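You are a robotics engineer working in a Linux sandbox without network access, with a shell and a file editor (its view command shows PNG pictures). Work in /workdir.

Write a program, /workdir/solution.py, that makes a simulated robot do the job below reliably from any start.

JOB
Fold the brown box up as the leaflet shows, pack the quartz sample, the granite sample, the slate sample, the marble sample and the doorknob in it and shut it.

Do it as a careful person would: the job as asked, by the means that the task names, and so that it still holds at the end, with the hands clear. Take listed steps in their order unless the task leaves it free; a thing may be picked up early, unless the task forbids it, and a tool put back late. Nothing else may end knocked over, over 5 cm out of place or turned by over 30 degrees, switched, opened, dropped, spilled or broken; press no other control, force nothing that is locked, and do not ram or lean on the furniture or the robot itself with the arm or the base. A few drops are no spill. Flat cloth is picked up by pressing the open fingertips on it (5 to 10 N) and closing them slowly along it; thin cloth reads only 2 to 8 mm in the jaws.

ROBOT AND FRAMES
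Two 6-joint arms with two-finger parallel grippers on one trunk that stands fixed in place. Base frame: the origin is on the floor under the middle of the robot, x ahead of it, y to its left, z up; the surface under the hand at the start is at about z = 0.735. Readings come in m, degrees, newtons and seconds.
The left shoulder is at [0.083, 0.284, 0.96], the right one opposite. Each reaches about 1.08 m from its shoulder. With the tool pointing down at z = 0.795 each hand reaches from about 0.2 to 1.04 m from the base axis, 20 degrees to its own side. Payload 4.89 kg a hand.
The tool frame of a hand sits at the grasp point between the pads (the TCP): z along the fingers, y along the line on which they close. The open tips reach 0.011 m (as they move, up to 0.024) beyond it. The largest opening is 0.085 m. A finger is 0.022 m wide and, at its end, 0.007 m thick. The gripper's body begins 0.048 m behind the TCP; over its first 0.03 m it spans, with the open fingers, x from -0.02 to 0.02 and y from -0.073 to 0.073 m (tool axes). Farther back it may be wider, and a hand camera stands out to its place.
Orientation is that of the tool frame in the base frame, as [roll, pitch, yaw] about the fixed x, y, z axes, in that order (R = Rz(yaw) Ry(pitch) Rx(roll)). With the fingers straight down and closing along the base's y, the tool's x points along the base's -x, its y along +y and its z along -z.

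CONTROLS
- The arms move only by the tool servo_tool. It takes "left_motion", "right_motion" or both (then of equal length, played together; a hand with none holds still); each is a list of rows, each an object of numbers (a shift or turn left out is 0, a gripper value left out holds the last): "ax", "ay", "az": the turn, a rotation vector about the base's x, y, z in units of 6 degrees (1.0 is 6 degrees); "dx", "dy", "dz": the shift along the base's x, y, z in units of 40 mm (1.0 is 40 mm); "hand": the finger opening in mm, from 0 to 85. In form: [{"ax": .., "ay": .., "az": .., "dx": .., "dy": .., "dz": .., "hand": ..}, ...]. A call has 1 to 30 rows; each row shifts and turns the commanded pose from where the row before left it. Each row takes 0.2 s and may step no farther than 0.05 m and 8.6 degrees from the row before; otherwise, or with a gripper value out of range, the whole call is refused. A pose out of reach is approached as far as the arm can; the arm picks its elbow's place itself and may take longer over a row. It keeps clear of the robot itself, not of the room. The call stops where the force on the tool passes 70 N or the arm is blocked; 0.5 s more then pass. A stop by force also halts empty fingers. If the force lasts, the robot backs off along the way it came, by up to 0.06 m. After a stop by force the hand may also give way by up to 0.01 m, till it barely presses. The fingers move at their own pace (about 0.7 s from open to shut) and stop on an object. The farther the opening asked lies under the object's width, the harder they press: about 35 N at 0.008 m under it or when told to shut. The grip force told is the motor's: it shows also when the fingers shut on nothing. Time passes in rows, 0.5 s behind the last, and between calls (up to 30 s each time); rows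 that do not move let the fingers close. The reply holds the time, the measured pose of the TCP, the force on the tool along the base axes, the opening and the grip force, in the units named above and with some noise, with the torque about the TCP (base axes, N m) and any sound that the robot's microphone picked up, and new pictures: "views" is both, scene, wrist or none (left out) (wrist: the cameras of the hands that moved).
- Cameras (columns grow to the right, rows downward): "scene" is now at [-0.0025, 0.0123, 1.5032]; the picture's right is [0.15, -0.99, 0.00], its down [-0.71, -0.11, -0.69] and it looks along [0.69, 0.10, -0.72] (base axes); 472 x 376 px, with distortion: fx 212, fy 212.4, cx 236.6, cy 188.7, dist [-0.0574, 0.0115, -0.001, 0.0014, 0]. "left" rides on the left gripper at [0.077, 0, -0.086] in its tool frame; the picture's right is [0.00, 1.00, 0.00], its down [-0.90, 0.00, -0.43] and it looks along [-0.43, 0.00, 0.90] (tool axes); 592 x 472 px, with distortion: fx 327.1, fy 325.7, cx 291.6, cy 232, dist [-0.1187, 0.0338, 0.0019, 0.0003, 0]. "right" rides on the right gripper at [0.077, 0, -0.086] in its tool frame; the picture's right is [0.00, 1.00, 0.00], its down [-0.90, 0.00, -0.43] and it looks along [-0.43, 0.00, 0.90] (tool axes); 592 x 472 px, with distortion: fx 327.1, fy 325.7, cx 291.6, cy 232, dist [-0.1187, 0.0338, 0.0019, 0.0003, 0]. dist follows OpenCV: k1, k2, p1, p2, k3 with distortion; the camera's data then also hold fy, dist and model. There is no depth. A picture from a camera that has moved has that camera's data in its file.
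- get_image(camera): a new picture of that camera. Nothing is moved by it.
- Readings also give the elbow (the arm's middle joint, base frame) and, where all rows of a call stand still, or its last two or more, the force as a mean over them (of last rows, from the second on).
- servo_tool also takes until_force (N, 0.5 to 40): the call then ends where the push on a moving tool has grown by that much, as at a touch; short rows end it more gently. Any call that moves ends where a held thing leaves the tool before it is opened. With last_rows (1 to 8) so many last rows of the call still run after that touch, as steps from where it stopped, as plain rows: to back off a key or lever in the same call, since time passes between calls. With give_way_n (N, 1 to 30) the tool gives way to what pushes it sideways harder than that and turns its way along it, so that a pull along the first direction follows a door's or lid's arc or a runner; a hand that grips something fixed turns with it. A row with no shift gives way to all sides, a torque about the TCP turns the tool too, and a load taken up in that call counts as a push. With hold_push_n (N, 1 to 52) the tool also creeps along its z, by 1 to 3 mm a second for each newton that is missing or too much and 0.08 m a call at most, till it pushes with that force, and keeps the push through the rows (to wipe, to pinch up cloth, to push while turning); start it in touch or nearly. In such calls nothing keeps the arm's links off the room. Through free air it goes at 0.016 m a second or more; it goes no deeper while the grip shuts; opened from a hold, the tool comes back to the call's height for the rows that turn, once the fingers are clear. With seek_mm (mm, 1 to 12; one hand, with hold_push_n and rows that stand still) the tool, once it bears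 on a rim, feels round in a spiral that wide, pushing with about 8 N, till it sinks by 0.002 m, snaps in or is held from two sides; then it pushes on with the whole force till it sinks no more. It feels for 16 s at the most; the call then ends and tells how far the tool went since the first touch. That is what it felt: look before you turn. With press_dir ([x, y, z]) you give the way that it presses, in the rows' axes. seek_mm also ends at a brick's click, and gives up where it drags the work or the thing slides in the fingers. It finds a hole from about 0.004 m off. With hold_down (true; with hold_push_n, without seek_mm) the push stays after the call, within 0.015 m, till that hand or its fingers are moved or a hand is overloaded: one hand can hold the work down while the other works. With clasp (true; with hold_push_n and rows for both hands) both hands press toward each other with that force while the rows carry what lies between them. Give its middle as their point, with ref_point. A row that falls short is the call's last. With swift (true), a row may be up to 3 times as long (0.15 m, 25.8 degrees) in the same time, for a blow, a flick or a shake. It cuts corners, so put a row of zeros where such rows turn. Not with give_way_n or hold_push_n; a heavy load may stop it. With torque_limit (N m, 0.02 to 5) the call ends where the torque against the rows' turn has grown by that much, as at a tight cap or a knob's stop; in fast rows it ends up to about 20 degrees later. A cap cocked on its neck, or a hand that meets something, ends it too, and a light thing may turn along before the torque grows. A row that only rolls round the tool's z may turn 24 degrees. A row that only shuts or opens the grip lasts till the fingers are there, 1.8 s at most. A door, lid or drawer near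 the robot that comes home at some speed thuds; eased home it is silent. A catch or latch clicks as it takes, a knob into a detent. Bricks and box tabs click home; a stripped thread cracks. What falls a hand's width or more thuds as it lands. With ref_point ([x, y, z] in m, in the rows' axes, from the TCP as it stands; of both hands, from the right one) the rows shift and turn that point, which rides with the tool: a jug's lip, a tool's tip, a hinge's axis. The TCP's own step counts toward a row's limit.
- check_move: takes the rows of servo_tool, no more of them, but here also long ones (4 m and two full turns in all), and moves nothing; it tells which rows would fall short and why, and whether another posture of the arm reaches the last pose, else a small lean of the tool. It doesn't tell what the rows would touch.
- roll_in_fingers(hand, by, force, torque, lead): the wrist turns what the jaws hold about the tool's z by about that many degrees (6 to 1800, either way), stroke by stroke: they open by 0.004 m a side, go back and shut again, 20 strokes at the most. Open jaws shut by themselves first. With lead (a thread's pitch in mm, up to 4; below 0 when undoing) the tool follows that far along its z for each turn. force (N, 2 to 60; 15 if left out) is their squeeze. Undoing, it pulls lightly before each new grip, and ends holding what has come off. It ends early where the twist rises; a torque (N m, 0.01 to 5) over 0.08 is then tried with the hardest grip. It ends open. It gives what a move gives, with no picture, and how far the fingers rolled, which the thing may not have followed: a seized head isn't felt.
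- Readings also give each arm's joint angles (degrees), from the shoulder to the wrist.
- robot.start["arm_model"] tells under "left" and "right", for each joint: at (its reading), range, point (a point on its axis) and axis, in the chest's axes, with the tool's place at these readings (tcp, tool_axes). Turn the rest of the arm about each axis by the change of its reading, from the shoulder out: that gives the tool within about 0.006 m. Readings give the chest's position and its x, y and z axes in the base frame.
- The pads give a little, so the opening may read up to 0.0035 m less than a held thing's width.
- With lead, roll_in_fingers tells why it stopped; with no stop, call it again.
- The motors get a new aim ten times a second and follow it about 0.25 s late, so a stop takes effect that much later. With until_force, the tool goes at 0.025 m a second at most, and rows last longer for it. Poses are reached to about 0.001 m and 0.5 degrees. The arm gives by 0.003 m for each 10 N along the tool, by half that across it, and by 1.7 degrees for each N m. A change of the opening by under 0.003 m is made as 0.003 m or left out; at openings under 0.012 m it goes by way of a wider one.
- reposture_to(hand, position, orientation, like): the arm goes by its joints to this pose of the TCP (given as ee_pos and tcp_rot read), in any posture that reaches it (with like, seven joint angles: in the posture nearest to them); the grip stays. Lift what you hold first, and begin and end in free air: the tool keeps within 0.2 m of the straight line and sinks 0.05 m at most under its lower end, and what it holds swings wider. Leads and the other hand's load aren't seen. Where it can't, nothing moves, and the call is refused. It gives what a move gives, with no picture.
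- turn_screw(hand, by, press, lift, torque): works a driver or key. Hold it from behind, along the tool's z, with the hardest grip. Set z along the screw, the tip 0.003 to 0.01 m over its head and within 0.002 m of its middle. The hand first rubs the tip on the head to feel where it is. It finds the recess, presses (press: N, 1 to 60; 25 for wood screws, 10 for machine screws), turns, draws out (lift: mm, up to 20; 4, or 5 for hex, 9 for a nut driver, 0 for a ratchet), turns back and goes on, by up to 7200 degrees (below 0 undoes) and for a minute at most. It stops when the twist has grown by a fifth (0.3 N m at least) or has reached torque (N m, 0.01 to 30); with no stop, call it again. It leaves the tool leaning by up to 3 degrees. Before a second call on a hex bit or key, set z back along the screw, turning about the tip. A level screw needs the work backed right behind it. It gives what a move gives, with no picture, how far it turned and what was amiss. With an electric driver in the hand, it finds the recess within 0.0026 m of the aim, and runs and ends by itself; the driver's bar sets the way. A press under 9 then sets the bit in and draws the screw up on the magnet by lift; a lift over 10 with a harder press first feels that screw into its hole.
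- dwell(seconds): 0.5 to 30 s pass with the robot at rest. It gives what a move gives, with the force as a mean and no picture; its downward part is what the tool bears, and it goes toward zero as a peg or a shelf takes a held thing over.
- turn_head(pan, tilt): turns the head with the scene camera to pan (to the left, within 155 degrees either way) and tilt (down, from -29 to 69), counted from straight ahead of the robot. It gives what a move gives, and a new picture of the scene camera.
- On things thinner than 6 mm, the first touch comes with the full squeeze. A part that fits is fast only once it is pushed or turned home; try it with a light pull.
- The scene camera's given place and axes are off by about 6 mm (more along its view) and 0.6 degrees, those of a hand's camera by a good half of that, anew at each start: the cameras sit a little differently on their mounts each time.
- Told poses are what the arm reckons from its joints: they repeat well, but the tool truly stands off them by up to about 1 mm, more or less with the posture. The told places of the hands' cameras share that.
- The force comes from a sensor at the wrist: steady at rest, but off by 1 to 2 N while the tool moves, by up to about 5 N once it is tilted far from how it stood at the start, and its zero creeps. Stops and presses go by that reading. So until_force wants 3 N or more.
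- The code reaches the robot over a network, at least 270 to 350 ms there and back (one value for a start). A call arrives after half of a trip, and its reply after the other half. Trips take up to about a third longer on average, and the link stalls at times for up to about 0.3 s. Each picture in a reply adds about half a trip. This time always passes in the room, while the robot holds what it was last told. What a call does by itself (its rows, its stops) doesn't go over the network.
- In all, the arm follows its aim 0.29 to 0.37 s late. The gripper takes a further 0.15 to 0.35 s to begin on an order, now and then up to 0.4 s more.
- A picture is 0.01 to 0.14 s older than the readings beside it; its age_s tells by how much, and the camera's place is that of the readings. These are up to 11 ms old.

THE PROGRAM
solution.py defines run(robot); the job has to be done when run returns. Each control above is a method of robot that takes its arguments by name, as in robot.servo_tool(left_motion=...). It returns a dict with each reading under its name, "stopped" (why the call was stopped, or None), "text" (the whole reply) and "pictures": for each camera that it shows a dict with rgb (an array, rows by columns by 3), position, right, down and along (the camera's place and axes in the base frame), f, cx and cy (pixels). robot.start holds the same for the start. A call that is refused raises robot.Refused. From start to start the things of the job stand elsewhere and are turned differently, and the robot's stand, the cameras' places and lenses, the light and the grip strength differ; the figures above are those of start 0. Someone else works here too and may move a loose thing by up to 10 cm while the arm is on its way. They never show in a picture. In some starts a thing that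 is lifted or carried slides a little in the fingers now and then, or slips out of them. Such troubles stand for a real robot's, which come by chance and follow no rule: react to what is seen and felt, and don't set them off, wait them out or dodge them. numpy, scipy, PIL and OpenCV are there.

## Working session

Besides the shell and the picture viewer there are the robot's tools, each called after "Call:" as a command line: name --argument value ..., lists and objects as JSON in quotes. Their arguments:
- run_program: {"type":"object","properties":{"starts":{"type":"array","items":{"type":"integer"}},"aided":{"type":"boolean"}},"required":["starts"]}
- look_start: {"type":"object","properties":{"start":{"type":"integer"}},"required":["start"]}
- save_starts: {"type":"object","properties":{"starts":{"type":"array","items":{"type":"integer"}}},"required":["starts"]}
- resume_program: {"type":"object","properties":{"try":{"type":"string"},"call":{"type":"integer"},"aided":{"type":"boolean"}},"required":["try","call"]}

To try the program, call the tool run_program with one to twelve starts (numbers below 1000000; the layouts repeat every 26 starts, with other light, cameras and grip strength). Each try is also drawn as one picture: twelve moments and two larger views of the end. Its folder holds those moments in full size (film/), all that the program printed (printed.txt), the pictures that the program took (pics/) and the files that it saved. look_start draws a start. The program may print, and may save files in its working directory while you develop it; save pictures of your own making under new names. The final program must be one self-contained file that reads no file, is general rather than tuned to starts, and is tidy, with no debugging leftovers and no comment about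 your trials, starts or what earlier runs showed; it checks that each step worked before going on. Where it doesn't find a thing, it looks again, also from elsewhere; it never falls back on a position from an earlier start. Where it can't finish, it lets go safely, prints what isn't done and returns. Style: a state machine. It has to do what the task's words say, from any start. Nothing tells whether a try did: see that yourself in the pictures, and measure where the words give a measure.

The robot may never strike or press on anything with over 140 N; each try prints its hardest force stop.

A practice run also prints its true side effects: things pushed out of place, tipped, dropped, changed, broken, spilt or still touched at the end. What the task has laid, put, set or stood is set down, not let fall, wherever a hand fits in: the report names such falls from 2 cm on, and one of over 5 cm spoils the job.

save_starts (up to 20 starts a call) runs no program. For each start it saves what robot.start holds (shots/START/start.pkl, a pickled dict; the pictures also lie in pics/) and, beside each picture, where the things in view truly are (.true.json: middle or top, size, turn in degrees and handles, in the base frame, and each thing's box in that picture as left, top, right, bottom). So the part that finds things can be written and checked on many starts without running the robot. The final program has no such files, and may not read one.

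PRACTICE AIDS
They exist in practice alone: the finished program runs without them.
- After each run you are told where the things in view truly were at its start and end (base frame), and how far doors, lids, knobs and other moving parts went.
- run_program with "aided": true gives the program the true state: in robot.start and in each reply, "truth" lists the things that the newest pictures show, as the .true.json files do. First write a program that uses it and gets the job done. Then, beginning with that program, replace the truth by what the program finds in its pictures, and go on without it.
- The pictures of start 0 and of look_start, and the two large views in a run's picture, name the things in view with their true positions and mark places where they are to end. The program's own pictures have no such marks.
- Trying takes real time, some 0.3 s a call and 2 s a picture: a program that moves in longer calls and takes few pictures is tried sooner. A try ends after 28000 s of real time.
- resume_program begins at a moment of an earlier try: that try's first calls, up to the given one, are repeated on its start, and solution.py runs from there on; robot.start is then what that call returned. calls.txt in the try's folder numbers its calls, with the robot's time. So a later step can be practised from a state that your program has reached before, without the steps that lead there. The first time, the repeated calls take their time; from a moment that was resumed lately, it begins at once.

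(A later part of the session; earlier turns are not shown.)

```bash
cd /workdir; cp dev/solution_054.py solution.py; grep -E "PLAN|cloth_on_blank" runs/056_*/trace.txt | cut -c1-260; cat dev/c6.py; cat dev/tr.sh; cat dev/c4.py
```

```text
runs/056_start102/trace.txt:   EYES cloth_on_blank ['1 d48 [ 67.2 228.4] [103.2 271. ]'] [] cpu 0.0
runs/056_start102/trace.txt:PLAN f
runs/056_start102/trace.txt:   EYES cloth_on_blank ['1 d46 [ 69.3 203. ] [105.3 243. ]'] [] cpu 0.0
runs/056_start102/trace.txt:   EYES cloth_on_blank ['1 d42 [ 73.5 211.5] [109.5 247. ]'] [] cpu 0.0
runs/056_start128/trace.txt:   EYES cloth_on_blank ['1 d48 [ 67.2 228.4] [103.2 271. ]'] [] cpu 0.0
runs/056_start128/trace.txt:PLAN g
runs/056_start128/trace.txt:   EYES cloth_on_blank ['1 d38 [ 77.4 225.6] [113.4 275. ]', '-1 d2 [112. 134.] [148. 159.]'] [] cpu 0.0
runs/056_start128/trace.txt:   EYES cloth_on_blank ['1 d26 [ 69.6 252. ] [105.6 295. ]'] [] cpu 0.0
runs/056_start140/trace.txt:   EYES cloth_on_blank ['1 d30 [ 85.2 195. ] [121.2 201. ]', '-1 d32 [95.7 95.1] [131.7  87. ]'] [[1.066, 0.355, 0.768]] cpu 0.0
runs/056_start140/trace.txt:PLAN a
runs/056_start140/trace.txt:   EYES cloth_on_blank ['-1 d32 [97.2 18.2] [133.2  25. ]'] [] cpu 0.0
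runs/056_start140/trace.txt:   EYES cloth_on_blank ['-1 d20 [109.2  72.4] [145.2  29. ]'] [] cpu 0.0
runs/056_start154/trace.txt:   EYES cloth_on_blank ['1 d46 [ 68.4 228.6] [104.4 271. ]'] [] cpu 0.0
runs/056_start154/trace.txt:PLAN d
runs/056_start154/trace.txt:   EYES cloth_on_blank ['1 d48 [ 67.3 208. ] [103.3 241. ]'] [] cpu 0.0
runs/056_start154/trace.txt:   EYES cloth_on_blank ['1 d42 [ 73.3 211.3] [109.3 245. ]'] [] cpu 0.0
runs/056_start166/trace.txt:   EYES cloth_on_blank ['1 d30 [ 85.2 195. ] [121.2 199. ]', '-1 d30 [97.4 92.9] [133.4  87. ]'] [[1.066, 0.355, 0.768]] cpu 0.0
runs/056_start166/trace.txt:PLAN b
runs/056_start166/trace.txt:   EYES cloth_on_blank ['1 d24 [ 91.2 191. ] [127.2 195. ]', '-1 d24 [103.6  90.2] [139.6  81. ]'] [] cpu 0.0
runs/056_start166/trace.txt:   EYES cloth_on_blank ['1 d18 [ 97.2 192. ] [133.2 201. ]', '-1 d16 [111.3  92. ] [147.3  75. ]'] [] cpu 0.0
runs/056_start178/trace.txt:   EYES cloth_on_blank ['1 d44 [ 71.3 196.7] [107.3 213. ]', '-1 d36 [91.2 96.8] [127.2  91. ]'] [[1.016, 0.354, 0.768]] cpu 0.0
runs/056_start178/trace.txt:PLAN a
runs/056_start178/trace.txt:   EYES cloth_on_blank ['1 d42 [ 73.2 196. ] [109.2 213. ]', '-1 d48 [81.2 22.4] [117.2  25. ]'] [] cpu 0.0
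runs/056_start180/trace.txt:   EYES cloth_on_blank ['1 d48 [ 67.2 228.4] [103.2 271. ]'] [] cpu 0.0
runs/056_start180/trace.txt:PLAN e
runs/056_start180/trace.txt:   EYES cloth_on_blank ['1 d44 [ 71.3 206.3] [107.3 239. ]'] [] cpu 0.0
runs/056_start180/trace.txt:   EYES cloth_on_blank ['1 d46 [ 69.3 207. ] [105.3 245. ]'] [] cpu 0.0
runs/056_start192/trace.txt:   EYES cloth_on_blank ['1 d30 [ 85.3 194.4] [121.3 201. ]', '-1 d30 [97.2 92.4] [133.2  87. ]'] [[1.066, 0.355, 0.768]] cpu 0.0
runs/056_start192/trace.txt:PLAN c
runs/056_start192/trace.txt:   EYES cloth_on_blank ['-1 d24 [105.5  45.8] [141.5  37. ]'] [] cpu 0.0
runs/056_start192/trace.txt:   EYES cloth_on_blank ['-1 d20 [109.1  71.4] [145.1  35. ]'] [] cpu 0.0
runs/056_start204/trace.txt:   EYES cloth_on_blank ['1 d44 [ 71.4 197.4] [107.4 213. ]', '-1 d36 [91.2 96.8] [127.2  91. ]'] [[1.016, 0.354, 0.768]] cpu 0.0
runs/056_start204/trace.txt:PLAN b
runs/056_start204/trace.txt:   EYES cloth_on_blank ['1 d44 [ 71.4 195.7] [107.4 213. ]', '-1 d18 [111.6  31.8] [147.6  29. ]'] [] cpu 0.0
runs/056_start204/trace.txt:   EYES cloth_on_blank ['1 d44 [ 71.5 190.5] [107.5 215. ]', '-1 d6 [123.7  67.5] [159.7  27. ]'] [] cpu 0.0
runs/056_start230/trace.txt:   EYES cloth_on_blank ['1 d44 [ 71.3 197.3] [107.3 213. ]', '-1 d35 [92.7 96. ] [128.7  91. ]'] [[1.016, 0.354, 0.768]] cpu 0.0
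runs/056_start230/trace.txt:PLAN c
runs/056_start230/trace.txt:   EYES cloth_on_blank ['1 d40 [ 75.3 195. ] [111.3 215. ]', '-1 d20 [107.1  84. ] [143.1  39. ]'] [] cpu 0.0
runs/056_start230/trace.txt:   EYES cloth_on_blank ['1 d38 [ 77.3 193. ] [113.3 219. ]', '-1 d20 [107.6  83. ] [143.6  91. ]'] [] cpu 0.0
import sys; sys.path.insert(0,'/workdir/dev')
from rect import *
ims=[]; u0,u1,v0,v1=[int(x) for x in sys.argv[1].split(',')]; k=380/(u1-u0)
for spec in sys.argv[2:]:
    run,idx=spec.split(':')
    rs=[r for r in records(run) if r['kind']=='cloth_on_blank']
    for i in map(int,idx.split(',')):
        if i>=len(rs): continue
        r=rs[i]
        e=S.Eyes(); e.mounts=r['pre']['mounts']; v=mkview(r['views'][0],e); e.frame=S.Frame(*r['frame'])
        U,V=np.meshgrid(np.arange(u0,u1,1/k),np.arange(v1,v0,-1/k))
        P=v.project(e.frame.to_base(np.c_[U.ravel(),V.ravel(),np.full(U.size,3)])).reshape(*U.shape,2).astype(np.float32)
        im=cv2.remap((255*np.clip(v.rgb/255.*1.3,0,1)**.75).astype(np.uint8),P[...,0],P[...,1],cv2.INTER_CUBIC); px=lambda a,b:(int((a-u0)*k),int((v1-b)*k))
        for p in S.PANELS.values():
            for q in p.outline: cv2.circle(im,px(*q),2,(255,0,0),-1)
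        ims.append(label(im,f"{run}:{i}"))
montage(ims,4)
#!/bin/bash
# tr.sh RUN from to  : trace lines of calls from..to
grep -v "SNAP" /workdir/runs/$1*/trace.txt | awk -v a=$2 -v b=$3 '/^#/{n=substr($1,2)+0} n>=a&&n<=b' | sed 's/ servo / /; s/array//g; s/  */ /g; s/\[ /[/g' | cut -c1-${4:-170}
import sys; sys.path.insert(0,'/workdir/dev')
from rect import *
ims=[]
for spec in sys.argv[1:]:
    run,idx=spec.split(':')
    rs=[r for r in records(run) if r['kind']=='cloth_on_blank']
    for i in map(int,idx.split(',')):
        if i>=len(rs): continue
        r=rs[i]
        e=S.Eyes(); e.mounts=r['pre']['mounts']; v=mkview(r['views'][0],e); e.frame=S.Frame(*r['frame'])
        k=2.6; U,V=np.meshgrid(np.arange(50,200,1/k),np.arange(300,30,-1/k))
        P=v.project(e.frame.to_base(np.c_[U.ravel(),V.ravel(),np.full(U.size,3)])).reshape(*U.shape,2).astype(np.float32)
        im=cv2.remap((255*np.clip(v.rgb/255.*1.3,0,1)**.75).astype(np.uint8),P[...,0],P[...,1],cv2.INTER_CUBIC); px=lambda a,b:(int((a-50)*k),int((300-b)*k))
        for p in S.PANELS.values(): cv2.polylines(im,[np.array([px(*q) for q in p.outline])],True,(255,255,255),1)
        ims.append(label(im,f"{run}:{r['n']}"))
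montage(ims,4)
```

```bash
cd /workdir; python3 dev/c6.py 50,190,-10,150 056_start140:0,1,2 056_start192:1,2 056_start204:1,2 056_start230:2
```

```text
(no output)
```

View /workdir/dev/t.png

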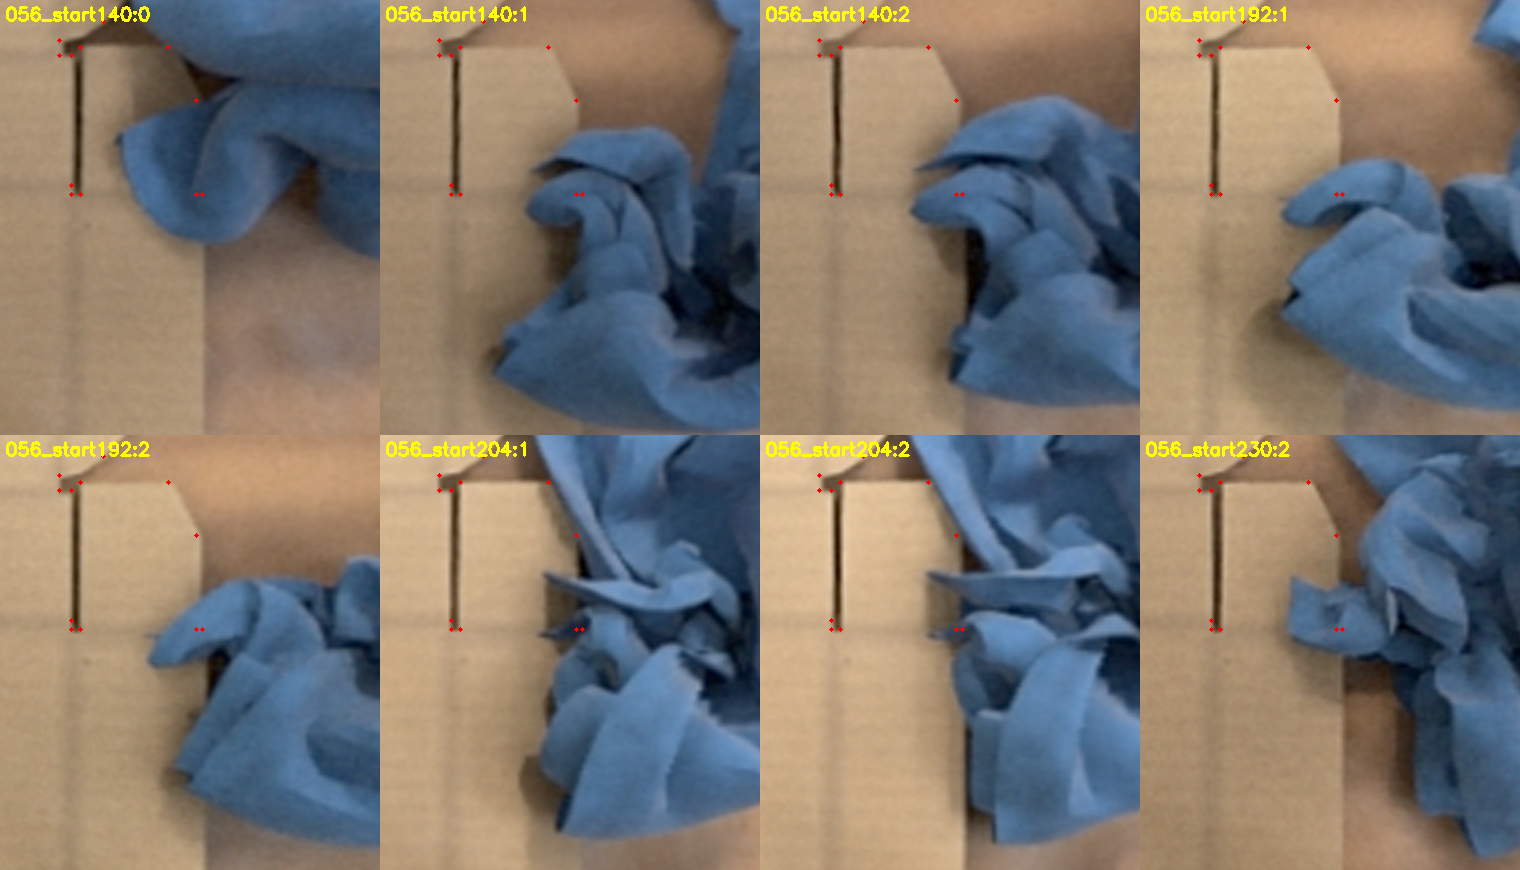

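```bash
cd /workdir; dev/tr.sh 056_start140 14 56 150; echo; dev/tr.sh 056_start192 18 56 150
```

```text
#14 t27 free_blank L[136.7 82.3 12.7] f[0.7 -0.4 1.8] w62.4 | fs=4 b[5.5 4. ] 0.1 stopped in row 1 (left hand): the force on the tool changed by as mu
#15 t29 free_blank L[137.3 82.2 11.2] f[1.2 -0.5 7.6] w62.8 | b[5.5 4. ] 0.1
#16 t38 free_blank L[141.4 83. 11.5] f[4.8 1.5 8. ] w8.4g | b[5.9 4.1] 0.3
#17 t40 free_blank L[120.4 80.9 15.3] f[2.9 -0.4 1.5] w6.8 | b[5.9 4.1] 0.3
#18 t42 free_blank L[107.9 79.4 17.6] f[2.8 0.5 -0.3] w4.0 | fs=4 b[5.9 4.1] 0.3
#19 t44 free_blank L[89.7 79.6 16.5] f[9.8 -0.2 0.5] w4.0 | fs=6 b[5.9 4.1] 0.3
#20 t46 free_blank L[79.3 80.4 15.9] f[7.4 0.3 -0.5] w3.6 | fs=5 b[5.9 4.3] 0.4
#21 t47 free_blank L[69.1 80. 14.9] f[2.9 -0.1 -0.8] w3.6 | fs=4 b[5.9 4.3] 0.4
#22 t49 free_blank L[50.6 80.7 16. ] f[10.2 0.9 -0.2] w3.6 | fs=6 fbe=4 b[5.9 4.3] 0.4
#23 t51 free_blank L[41.9 81.5 15.2] f[14.2 1.4 0.1] w3.6 | fs=8 fbe=4 b[5.5 4.6] 0.7
#24 t53 free_blank L[31.9 81.9 15. ] f[13.8 1.6 0. ] w3.6 | fs=9 fbe=4 b[4.8 5.4] 1.3
#25 t54 free_blank L[27. 82.2 14.9] f[15.3 3. 0.1] w3.6 | fs=9 fbe=4 b[3. 6.8] 2.7
#26 t56 free_blank L[28.8 91. 14.7] f[10.6 0. 0.5] w3.6 | fs=9 b[2.8 7. ] 2.9
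#27 t58 free_blank L[30.8 99.5 14.6] f[8. -1.3 0.6] w3.6 | fs=9 b[2.9 7.2] 3.0
#28 t59 free_blank L[33.4 108.6 14.7] f[6.3 -2.1 1.1] w3.6 | b[2.8 7.2] 3.1
#29 t61 free_blank L[35.7 118.4 14.2] f[5.6 -2.8 1.1] w3.6 | b[2.8 7.1] 3.0
#30 t63 free_blank L[41.4 136.5 14.5] f[4.8 -3.6 0.4] w3.6 | b[2.8 7.1] 3.0
#31 t64 free_blank L[43.3 142.2 14. ] f[4.9 -3.9 0.9] w3.6 | b[2.7 7.1] 3.2
#32 t66 free_blank L[52.5 159.5 14.2] f[5. -5.8 0.7] w3.6 | b[2.8 7.5] 3.2
#33 t68 free_blank L[56.1 167.9 14.2] f[5. -7. 0.8] w3.6 | b[2.4 7.4] 3.4
#34 t70 free_blank L[60. 176.8 14.1] f[4.1 -7. 0.3] w3.6 | b[2.2 8.4] 4.0
#35 t71 free_blank L[64.3 184.8 14. ] f[3.3 -6.8 1.1] w3.6 | b[1.6 9.3] 5.0
#36 t73 free_blank L[68. 193.6 14.3] f[3.2 -9.9 0.6] w3.6 | b[1.3 10.1] 5.4
#37 t75 free_blank L[77.1 193.9 14.6] f[0.8 -6.4 0.8] w3.6 | b[1. 10.3] 5.5
#38 t77 free_blank L[96.9 193.8 15.3] f[-1.6 -4.1 1. ] w3.6 | b[1. 10.3] 5.5
#39 t78 free_blank L[116.7 191.9 15.2] f[-1.3 -4.2 -0.6] w3.6 | b[1.2 10.3] 5.4
#40 t80 free_blank L[121.7 191.8 14.8] f[-2.1 -4.1 -0.7] w3.6 | b[1.2 10.3] 5.4
#41 t82 free_blank L[138.9 182.4 15.4] f[-1.9 -2.9 -0.1] w3.6 | fs=4 b[1.6 10.5] 5.6
#42 t84 free_blank L[156.4 173.3 15.5] f[-2.6 -3.4 -0.6] w3.6 | fs=4 b[1.6 10.5] 5.6
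#43 t85 free_blank L[173.2 162.9 15.7] f[-3.9 -3.6 -0.6] w3.6 | fs=4 b[1.6 10.5] 5.6
#44 t87 free_blank L[192.2 154.3 17.5] f[-3.1 -3.1 -0.9] w3.6 | fs=4 b[1.6 10.5] 5.6
#45 t89 free_blank L[202. 149. 17.8] f[-3.1 -2.6 -1.2] w3.6 | fs=4 b[1.6 10.4] 5.5
#46 t91 free_blank L[157.9 84.5 17.9] f[0.5 -0.6 -0.5] w3.6 | fs=4 b[2.1 10.3] 5.4
#47 t93 free_blank L[155.5 85. 22.8] f[0.5 -0.7 -0.6] w60.4 | fs=4 b[2.1 10.3] 5.4
#48 t95 free_blank L[153.2 84. 108.3] f[0.2 -1.6 -0.7] w60.4 | fs=4 b[2.1 10.3] 5.4
#49 t97 free_blank R[-24.1 -20.4 63.7] f[-0.5 1. -0.2] w0.0 | b[2.3 7.7] 4.9
#50 t100 free_blank L[15.7 60. 247.5] f[0.5 -0.1 -0.1] w85.3 | b[2.3 7.7] 4.9
#54 picture x4 left | 
 EYES calibrate True f- [861.2 236.6 -1.1] err[-5. -3.4 -0.3] cpu 0.8
 EYES find_blank True f- [861.2 236.6 -1.1] err[-5. -3.4 -0.3] cpu 1.5
 EYES cloth_on_blank ['-1 d32 [97.2 18.2] [133.2 25. ]'] [] cpu 0.0
#55 t108 free_blank L[10.4 205. 8. ] f[-0.6 -0.6 0.5] w0.0 R[9. -104.9 7.7] f[-0. 1.1 0.6] w0.0 | b[6.6 -4.8] -2.1
#56 t112 free_blank L[-18.2 205.5 3.3] f[3.7 -1.8 11.5] w0.0 R[-19.8 -105.6 6. ] f[2.9 -0.2 9.7] w0.0 | b[-20. -4.6] -2.2

#18 t36 free_blank L[111.9 76.8 16.6] f[5. 2.5 0.8] w6.0g | fs=5 b[2.8 -0.1] 0.7
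#19 t38 free_blank L[91.4 76.2 15.4] f[7.6 1.9 0.2] w5.2g | fs=6 b[2.8 -0.1] 0.7
#20 t40 free_blank L[73.1 76.1 16. ] f[10.3 3.1 0.4] w5.2g | fs=8 b[2.8 -0.1] 0.7
#21 t42 free_blank L[64.5 76.7 15.7] f[16.2 4.3 0.1] w5.2g | fs=15 b[2.3 0.3] 1.1
#22 t43 free_blank L[52.2 74.8 14.5] f[8.9 2. 0.5] w4.4g | fs=7 b[2.3 0.3] 1.1
#23 t45 free_blank L[41.4 74.3 13.6] f[6. 1.5 -0.1] w4.0 | fs=7 b[2.3 0.3] 1.1
#24 t47 free_blank L[23.5 73.8 14.2] f[14.3 2.1 0.4] w4.0 | fs=12 b[2.3 0.5] 1.3
#25 t48 free_blank L[14. 73.5 14.6] f[14.8 2.6 0.9] w4.0 | fs=14 b[1.9 0.6] 1.5
#26 t50 free_blank L[8.4 73.6 13.9] f[15.1 3.1 0.8] w4.0 | fs=16 b[1. 1.5] 2.4
#27 t51 free_blank L[9.3 82.1 13.7] f[11.8 1. 0.5] w4.0 | fs=15 b[0.6 1.6] 2.7
#28 t53 free_blank L[11.2 91.3 13.1] f[9.4 -0.4 0.2] w4.0 | b[0.7 1.8] 2.7
#29 t55 free_blank L[13.2 100.5 12.9] f[7.6 -0.8 0.4] w4.0 | b[0.6 2.3] 2.9
#30 t56 free_blank L[17.5 118.6 13.2] f[7.5 -3.4 -0.2] w4.0 | b[0.4 2.2] 2.8
#31 t58 free_blank L[20. 128.7 12.5] f[7.5 -4.6 1. ] w4.0 | b[0.1 2.4] 3.1
#32 t60 free_blank L[20.3 130.6 12.9] f[7.2 -4.5 0.6] w4.0 | b[0.1 2.5] 3.3
#33 t61 free_blank L[25.7 138.2 13.1] f[6. -4.3 0.2] w4.0 | b[-0.1 2.7] 3.5
#34 t63 free_blank L[34.6 157.2 12.6] f[1.5 -1.5 0. ] w3.6 | b[-0.1 3.2] 3.6
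#35 t65 free_blank L[44.8 174.3 12.1] f[1.7 -2.8 0.4] w4.0 | b[-0.1 3.2] 3.6
#36 t67 free_blank L[54.9 189.8 12.3] f[1.1 -4.6 0.4] w4.0 | b[0.1 3.2] 3.7
#37 t68 free_blank L[64.6 203.4 12.3] f[1.8 -8.2 0.4] w4.0 | b[0. 3.3] 3.8
#38 t70 free_blank L[74.1 204.6 12.8] f[0.7 -5.2 -0.3] w4.0 | b[-0. 3.5] 3.9
#39 t72 free_blank L[93.3 205.4 13.6] f[-1. -5.1 0.1] w4.0 | b[-0. 3.5] 3.9
#40 t74 free_blank L[113.2 205.3 13.9] f[-1.9 -5.2 -0.5] w4.0 | b[-0. 3.5] 3.9
#41 t75 free_blank L[123. 204.8 13.8] f[-2.6 -5.4 0.1] w4.0 | b[-0. 3.5] 3.9
#42 t77 free_blank L[139.4 195.2 14.7] f[-2.7 -3. 0. ] w4.0 | fs=6 b[0.3 3.7] 4.0
#43 t79 free_blank L[155.9 183.7 15.1] f[-1.5 -2.3 -0.6] w3.6 | fs=6 b[0.3 3.7] 4.0
#44 t81 free_blank L[171.6 173.3 16.1] f[-3.1 -1.7 -0.1] w3.6 | fs=6 b[0.5 3.7] 4.0
#45 t83 free_blank L[187.6 161.2 16.6] f[-4.8 -2. -0.2] w3.6 | fs=6 b[0.7 3.8] 4.1
#46 t84 free_blank L[201.4 151.3 17. ] f[-7.1 -2. 0.2] w3.6 | fs=6 b[0.7 3.8] 4.1
#47 t87 free_blank L[158.8 88.1 18.9] f[-0.2 1. -0.1] w3.6 | fs=6 b[0.8 3.7] 4.0
#48 t89 free_blank L[156.9 88. 23.6] f[-0.3 1.5 -0.4] w59.6 | fs=6 b[0.8 3.7] 4.0
#49 t90 free_blank L[155.5 90.9 108.6] f[-0.2 0.3 0.6] w60.0 | fs=6 b[1. 3.7] 4.0
#50 t92 free_blank R[-25.5 -21.4 63.7] f[1.4 -0.7 0.6] w0.0 | fs=4 b[1. 1.5] 3.8
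#51 t95 free_blank L[16.8 62.8 249.2] f[-1. 0.7 -0.1] w85.2 | fs=4 b[1. 1.5] 3.8
#54 picture x3 left | fs=4
 EYES calibrate True f- [865.8 240.3 -2. ] err[-1.6 1.7 -0.2] cpu 0.8
 EYES find_blank True f- [865.8 240.3 -2. ] err[-1.6 1.7 -0.2] cpu 1.5
 EYES cloth_on_blank ['-1 d24 [105.5 45.8] [141.5 37. ]'] [] cpu 0.0
#55 t102 free_blank L[10.3 205. 7.1] f[0.2 0. -0.3] w0.0 R[10.3 -105.1 8.4] f[1.3 0.1 1. ] w0.0 | b[1.6 -1.6] 0.3
#56 t106 free_blank L[-18.5 206.1 4.2] f[4.3 -0.2 11. ] w0.0 R[-18.6 -105.8 5.6] f[5.5 -0.9 10.3] w0.0 | b[-22.2 -6.2] -2.0
```

```bash
cd /workdir; cat dev/src/d_moves.py
```

```text
# ------------------------------------------------------------------ ways to free the card

def at_cloth(hands, tip, opening=0):
    """The left hand beyond the box, its wrist leaning away from the other arm and as far back as its reach needs."""
    return Pose(tip, leaning(back=np.interp(hands.frame.to_base(tip)[0], (960, 1110), (16, 38)), yaw=-10), opening)


def draw_off(hands, snag):
    """The left hand pinches cloth that is caught on the flat box and draws it off; returns whether it came.

    Cloth that is caught in the wing's crease does not come out across it, but slides along it to its end.
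    """
    def pull(*corners, most):
        """Whether the cloth has followed the hand through the corners without pulling back harder than most."""
        tip, force, slack = hands.pose('left').tip, 0, 0
        for corner in corners:
            while (way := np.linalg.norm(corner - tip)) > 1:
                tip = tip + (corner - tip) * min(1, (15 if force < 0.4 * most else 8) / way)
                hands.go('left', at_cloth(hands, tip), step=5, rest=1)
                force = np.linalg.norm((hands.force('left') - unloaded)[:2])
                slack = slack + 1 if force < 3 else 0
                if force > most or slack > 1 and np.linalg.norm(tip - snag.handle) > 55:
                    return force < most
        return force < 10

    above = at_cloth(hands, snag.handle, 62)
    hands.go('left', at_height(above, 60), rest=2)
    unloaded = hands.force('left')
    hands.go('left', at_height(above, 3), touch=5)
    hands.gather('left')
    if snag.end < 0:
        free = pull(snag.handle + vec(80, 20, 22), most=14)
    else:
        free = (snag.tip[0] > 78 and pull(snag.handle + vec(65, 20, 17), most=11)
                or pull(vec(100, snag.handle[1] + 20, 15), vec(145, max(snag.handle[1] + 100, 385), 17), most=20))
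    hands.go('left', at_cloth(hands, snag.handle + vec(free * (snag.depth + 10), 10, 20)), step=10)
    hands.grip('left', 60)
    hands.go('left', at_height(hands.pose('left'), 110), step=15)
    return free


# ------------------------------------------------------------------ ways to bend card

def astride(crease, lean):
    """Tool axes with the jaws across a crease and the wrist leaning outward, and the side of the outer finger."""
    side = np.sign(crease.out @ (X + Y))
    return leaning(right=-side * lean, yaw=-90 if abs(crease.out @ X) > 0.5 else 0), side


def peel(hands, crease, length, lift=38, push=13):
    """Starts a panel that lies flat on the table: a left fingertip presses on its cut edge and carries it up."""
    axes, side = astride(crease, 7)

    def pose(angle, radius, z):
        return finger_at(crease.back(angle, radius) + z * Z, axes, 40, side)

    hands.go('left', pose(0, length + 7, 70), pose(0, length + 7, 5), rest=3)
    unloaded = hands.force('left')
    z, radius = -0.7, length - 4
    hands.go('left', pose(0, length + 6, z), step=3.5, rest=3)
    z += np.clip(0.3 * ((hands.force('left') - unloaded)[2] - 1.5), -0.5, 2)
    for _ in range(3):
        hands.go('left', pose(0, radius, z), step=3.5, rest=3)
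        missing = push - (hands.force('left') - unloaded) @ crease.out
        if missing < 2:
            break
        radius -= min(4, GIVE * missing)
    hands.go('left', *[pose(angle, radius, z) for angle in np.linspace(0, lift, 7)[1:]], step=5, rest=2)
    carried = (hands.force('left') - unloaded) @ crease.out > 4
    hands.go('left', pose(0, length + 7, length * sin(lift)), step=15)
    return carried


def bend_over(hands, crease, length, start, top, seconds, lean, bite=10, opening=24, pinch=0):
    """The left hand's outer finger takes a panel by its edge and bends it over."""
    axes, side = astride(crease, lean)

    def pose(angle, clear=0):
        if angle < 90 - lean:
            point = crease.back(angle, length + clear - np.interp(angle, [20, 50], [pinch, 0])) + bite * axes[:, 2]
        else:
            point = crease.back(angle, length - bite)
        return finger_at(point, axes, opening, side)

    outside = pose(start, clear=9 + pinch)
    hands.go('left', at_height(outside, max(hands.pose('left').tip[2], 30)), rest=3)
    hands.go('left', outside, step=20)
    hands.go('left', *map(pose, np.linspace(start, top, 17)), step=10, rest=2)
    hands.wait(seconds)
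    away = finger_at(crease.point + length * crease.out + (length + 25) * Z, axes, opening, side)
    hands.go('left', *map(pose, np.linspace(top, min(top - 65, 70), 6)), away, step=20)


def bend_near_side(hands, start, top, seconds):
    """The shut right hand comes up under the side that overhangs the table and bends it over."""
    crease = crease_of('near side').moved(-40 * Y)

    def pose(angle):
        axes = leaning(back=np.interp(angle, [90, 160], [48, 20]), yaw=np.interp(angle, [60, 140], [20, 0]))
        return Pose(crease.back(angle, 36) + FINGER_HALF_WIDTH * axes[:, 0], axes)

    hands.go('right', shifted(pose(start), u=-22, z=90), shifted(pose(start), u=-22))
    hands.go('right', *map(pose, np.linspace(start, top, 17)), step=12, rest=2)
    hands.wait(seconds)
    hands.go('right', *map(pose, np.linspace(top, 75, 5)[1:]), shifted(pose(75), u=-10, z=50), step=20)


def pushing(crease, angle, radius, axes, length, span):
    """The pose at which the shut fingers just touch a panel's outer face; span is its extent in z or v."""
    direction, normal = crease.direction(angle), crease.normal(angle)
    along = np.abs(np.cross(crease.out, crease.up))
    hull = SHUT_FINGERS @ axes.T
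    outward, sideways = radius + hull @ direction, hull @ along
    behind = (outward > 0) & (outward < length) & (sideways > span[0]) & (sideways < span[1])
    return Pose(crease.back(angle, radius) - (hull @ normal)[behind].max() * normal, axes)


def sweep(hands, hand, pose, start, top, leave, seconds=0, step=12):
    """Comes down outside a standing panel, pushes it round to top and leaves upward from the angle leave."""
    hands.go(hand, at_height(pose(start), 85), at_height(pose(start), 60))
    if not hands.go(hand, pose(start), touch=8):
        raise Setback('the fingers came down on something')
    hands.go(hand, *map(pose, np.linspace(start, top, int((top - start) / 13) + 2)[1:]), step=step, rest=3)
    hands.wait(seconds)
    back = np.linspace(top, leave, int((top - leave) / 22) + 2)[1:]
    hands.go(hand, *map(pose, back), at_height(pose(leave), 85), step=20)


def bend_ear(hands, name, start, top, seconds=0):
    """Folds an ear in from its standing side."""
    hand, axes, radius = ('right', leaning(30, 15), 38) if 'front' in name else ('left', leaning(-30), 34)
    crease = crease_of(name, {PANELS[name].parent: 90}).moved(24 * Z)
    sweep(hands, hand, lambda angle: pushing(crease, angle, radius, axes, 57, (-21, 22)), start, top, 60, seconds)


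def nudge_side(hands, name, top):
    """Pushes a standing side to the angle top: inward from outside or, for less than 90, outward from inside."""
    crease = crease_of(name).moved(-50 * Y)
    if top < 90:
        crease, top = crease._replace(out=-crease.out), 180 - top
    sweep(hands, 'right', lambda angle: pushing(crease, angle, 36, leaning(30, 15), 48, (-40, 40)),
          65, top, 70, step=6)


LIFT_SPOT = vec(-60, -166.6, 0)


def raise_front_wall(hands, top):
    """The shut right hand lifts the front wall by a spot of the inner wall that overhangs the table."""
    crease, axes = crease_of('front wall').moved(LIFT_SPOT[0] * X), leaning(back=50)
    radius = (LIFT_SPOT - crease.point) @ crease.out

    def pose(angle):
        point = crease.back(angle, radius) - FINGER_HALF_THICKNESS * sin(max(angle, 0)) * crease.normal(angle)
        return Pose(point + FINGER_HALF_WIDTH * axes[:, 0], axes)

    hands.go('right', shifted(pose(-11), u=-35, z=100), shifted(pose(-11), u=-35))
    hands.go('right', *map(pose, np.linspace(-11, top, 12)), step=16, rest=2)
    out = shifted(pose(0.4 * top), u=-35)
    hands.go('right', *map(pose, np.linspace(top, 0.4 * top, 5)[1:]), out, shifted(out, z=50), step=20)


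ROLL_U = -15.0
WALL_V = -78.3              # the middle of the doubled front wall
TABS = 2                    # each clicks as it drops into its slot


def roll_front_wall(hands):
    """One right finger stands the front wall up and the other one rolls the inner wall down."""
    def behind(wall, top, lean):
        crease = crease_of('wall top', {'front wall': wall}).moved(ROLL_U * X)
        clear = max(0, FINGER_HALF_THICKNESS * sin(wall + top + lean))
        return finger_at(crease.back(top, 33) - clear * crease.normal(top), leaning(lean), 46, 1)

    def astride_wall(lean, z, opening):
        return finger_at(vec(ROLL_U, -83.1, z), leaning(lean), opening, -1)

    start = behind(30, 8, 28)
    hands.go('right', shifted(start, v=-25, z=80), shifted(start, v=-25), behind(36, 10, 30))
    hands.go('right', behind(55, 12, 40), behind(72, 18, 50), behind(85, 28, 55), astride_wall(55, 36, 46), step=12)
    for lean, z, opening in ((45, 30, 46), (35, 25, 46), (22, 22, 46), (10, 22, 36), (0, 5, 36), (0, 5, 24)):
        hands.go('right', astride_wall(lean, z, opening), step=5, turn=4, rest=2)
        if hands.force('right')[2] > 25:
            raise Setback('the inner wall does not roll')


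def pinch_front_wall(hands):
    """Pinches the inner wall to the front wall. Its tabs may wedge on the base; a little lift frees them."""
    pinch = Pose(vec(ROLL_U, WALL_V + 1, 5), DOWN)
    for _ in range(4):
        hands.go('right', pinch, step=2, rest=6)
        if hands.opening('right') > 11:
            hands.go('right', shifted(pinch, z=5), step=2, rest=3)
        if hands.opening('right') < 11:
            return
        hands.go('right', shifted(pinch, v=6)._replace(opening=24), step=3, rest=3)
    raise Setback('the inner wall does not close up')


def press_tabs_home(hands):
    """The left hand presses on the wall's top while the right one eases its pinch and pinches again."""
    pinch = hands.pose('right')
    above = Pose(vec(48, pinch.tip[1] - 1, 62), leaning(-35, yaw=-35))
    hands.go('left', shifted(above, v=60, z=25), above, rest=2)
    hands.go('left', at_height(above, WALL_TOP - 4), step=3, rest=2)
    for _ in range(4):
        hands.go('right', pinch._replace(opening=14), rest=6)
        if hands.clicks >= TABS:
            break
        hands.go('right', pinch, rest=6)
    hands.go('left', above, shifted(above, v=100, z=40))
    hands.go('right', pinch._replace(opening=30), rest=5)
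    hands.rise('right', 70)


def press_front_wall(hands, u, depth):
    """Presses on the wall's top to send its tabs home."""
    above = Pose(vec(u, WALL_V, 62), DOWN)
    hands.go('right', at_height(above, 70), above, rest=3)
    hands.go('right', at_height(above, WALL_TOP - depth), step=3, rest=3)
    hands.rise('right', 75)


def under_lid(wall, lid, u, radius):
    """The shut left hand behind the lid's end, for these angles of back wall and lid."""
    lean, bite = 50, 15
    axes, crease = leaning(-lean), crease_of('lid', {'back wall': wall}).moved(u * X)
    edge = crease.back(lid, radius)
    tip = edge + bite * (axes[:, 2] if wall + lid < 90 - lean else -crease.direction(lid))
    return Pose(tip + FINGER_HALF_THICKNESS * np.clip((180 - wall - lid - lean) / 15, -1, 1) * axes[:, 1], axes)


def raise_back_wall(hands, top):
    """Swings back wall and lid up by the wing that overhangs the table, and lets them sink back."""
    def pose(wall):
        return under_lid(wall, 0, -92, 141.7)

    hands.go('left', shifted(pose(-2), v=30, z=90), shifted(pose(-2), v=25))
    hands.go('left', *map(pose, np.linspace(-2, top, 13)), step=18, rest=2)
    hands.go('left', *map(pose, (80, 65, 50, 35, 25)), shifted(pose(25), v=70), step=30)


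def over_corner(lid, radius=56, back=0):
    """The open left hand with one finger behind the back wall and the other on the lid."""
    opening = 70
    point = crease_of('lid', {'back wall': 90}).back(lid, radius)
    axes = leaning(-np.degrees(np.arccos((83.1 - point[1]) / opening)))
    return finger_at(point - back * axes[:, 2], axes, opening, -1)


def swing_lid_over(hands, wall):
    """Stands the back wall up and creases the lid, so that both stay leaning over the box."""
    start = max(8, wall - 19)
    low = under_lid(start, 0, 0, 153.1)
    hands.go('left', shifted(low, v=40, z=90), shifted(low, v=30))
    hands.go('left', *[under_lid(angle, 0, 0, 153.1) for angle in np.linspace(start, 90, 9)],
             *[under_lid(90, angle, 0, 153.1) for angle in (10, 20, 30, 40, 50, 60, 68)], step=18, rest=2)
    hands.go('left', *[under_lid(90, angle, 0, 153.1) for angle in (55, 40, 25, 10)], over_corner(40, back=90),
             step=25)


def tuck_lid(hands, lid):
    """The left hand brings the lid down while the right one pushes its flap in past the front wall.

    The finger on the lid leads: the one behind the back wall would push the box along if it came first.
    """
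    def at_flap(v, z):
        return Pose(vec(0, v, z) - FINGER_HALF_THICKNESS * leaning(15)[:, 1], leaning(15))

    lead = np.clip(lid + 20, 50, 66)
    hands.move(left=[over_corner(40, back=90)], right=[at_flap(-150, 120)])
    hands.move(left=[over_corner(lead - 12, back=55), over_corner(lead, back=25), over_corner(66, back=8),
                     over_corner(66)],
               right=[at_flap(-135, 110), at_flap(-125, 85), at_flap(-125, 85), at_flap(-110, 80)], step=10, rest=2)
    hands.go('right', at_flap(-88, 79), at_flap(-75, 69), at_flap(-60, 62), step=5, rest=2)
    for angle, radius, v, z in ((74, 56, -61, 58), (80, 58, -66, 57), (85, 60, -69, 57)):
        hands.move(left=[over_corner(angle, radius)], right=[at_flap(v, z)], step=4, turn=2, rest=2)
    hands.go('right', at_flap(-95, 58), at_flap(-110, 100), step=10)
    hands.go('left', over_corner(91, 62), step=4, turn=2, rest=2)
    hands.go('left', over_corner(91, 62, back=80), step=10)


def press_lid(hands):
    above = Pose(vec(0, -55, 100), leaning(20))
    hands.go('right', above, at_height(above, 62))
    hands.go('right', at_height(above, WALL_TOP - 1), step=3, rest=2)
    hands.go('right', above, step=10)
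```

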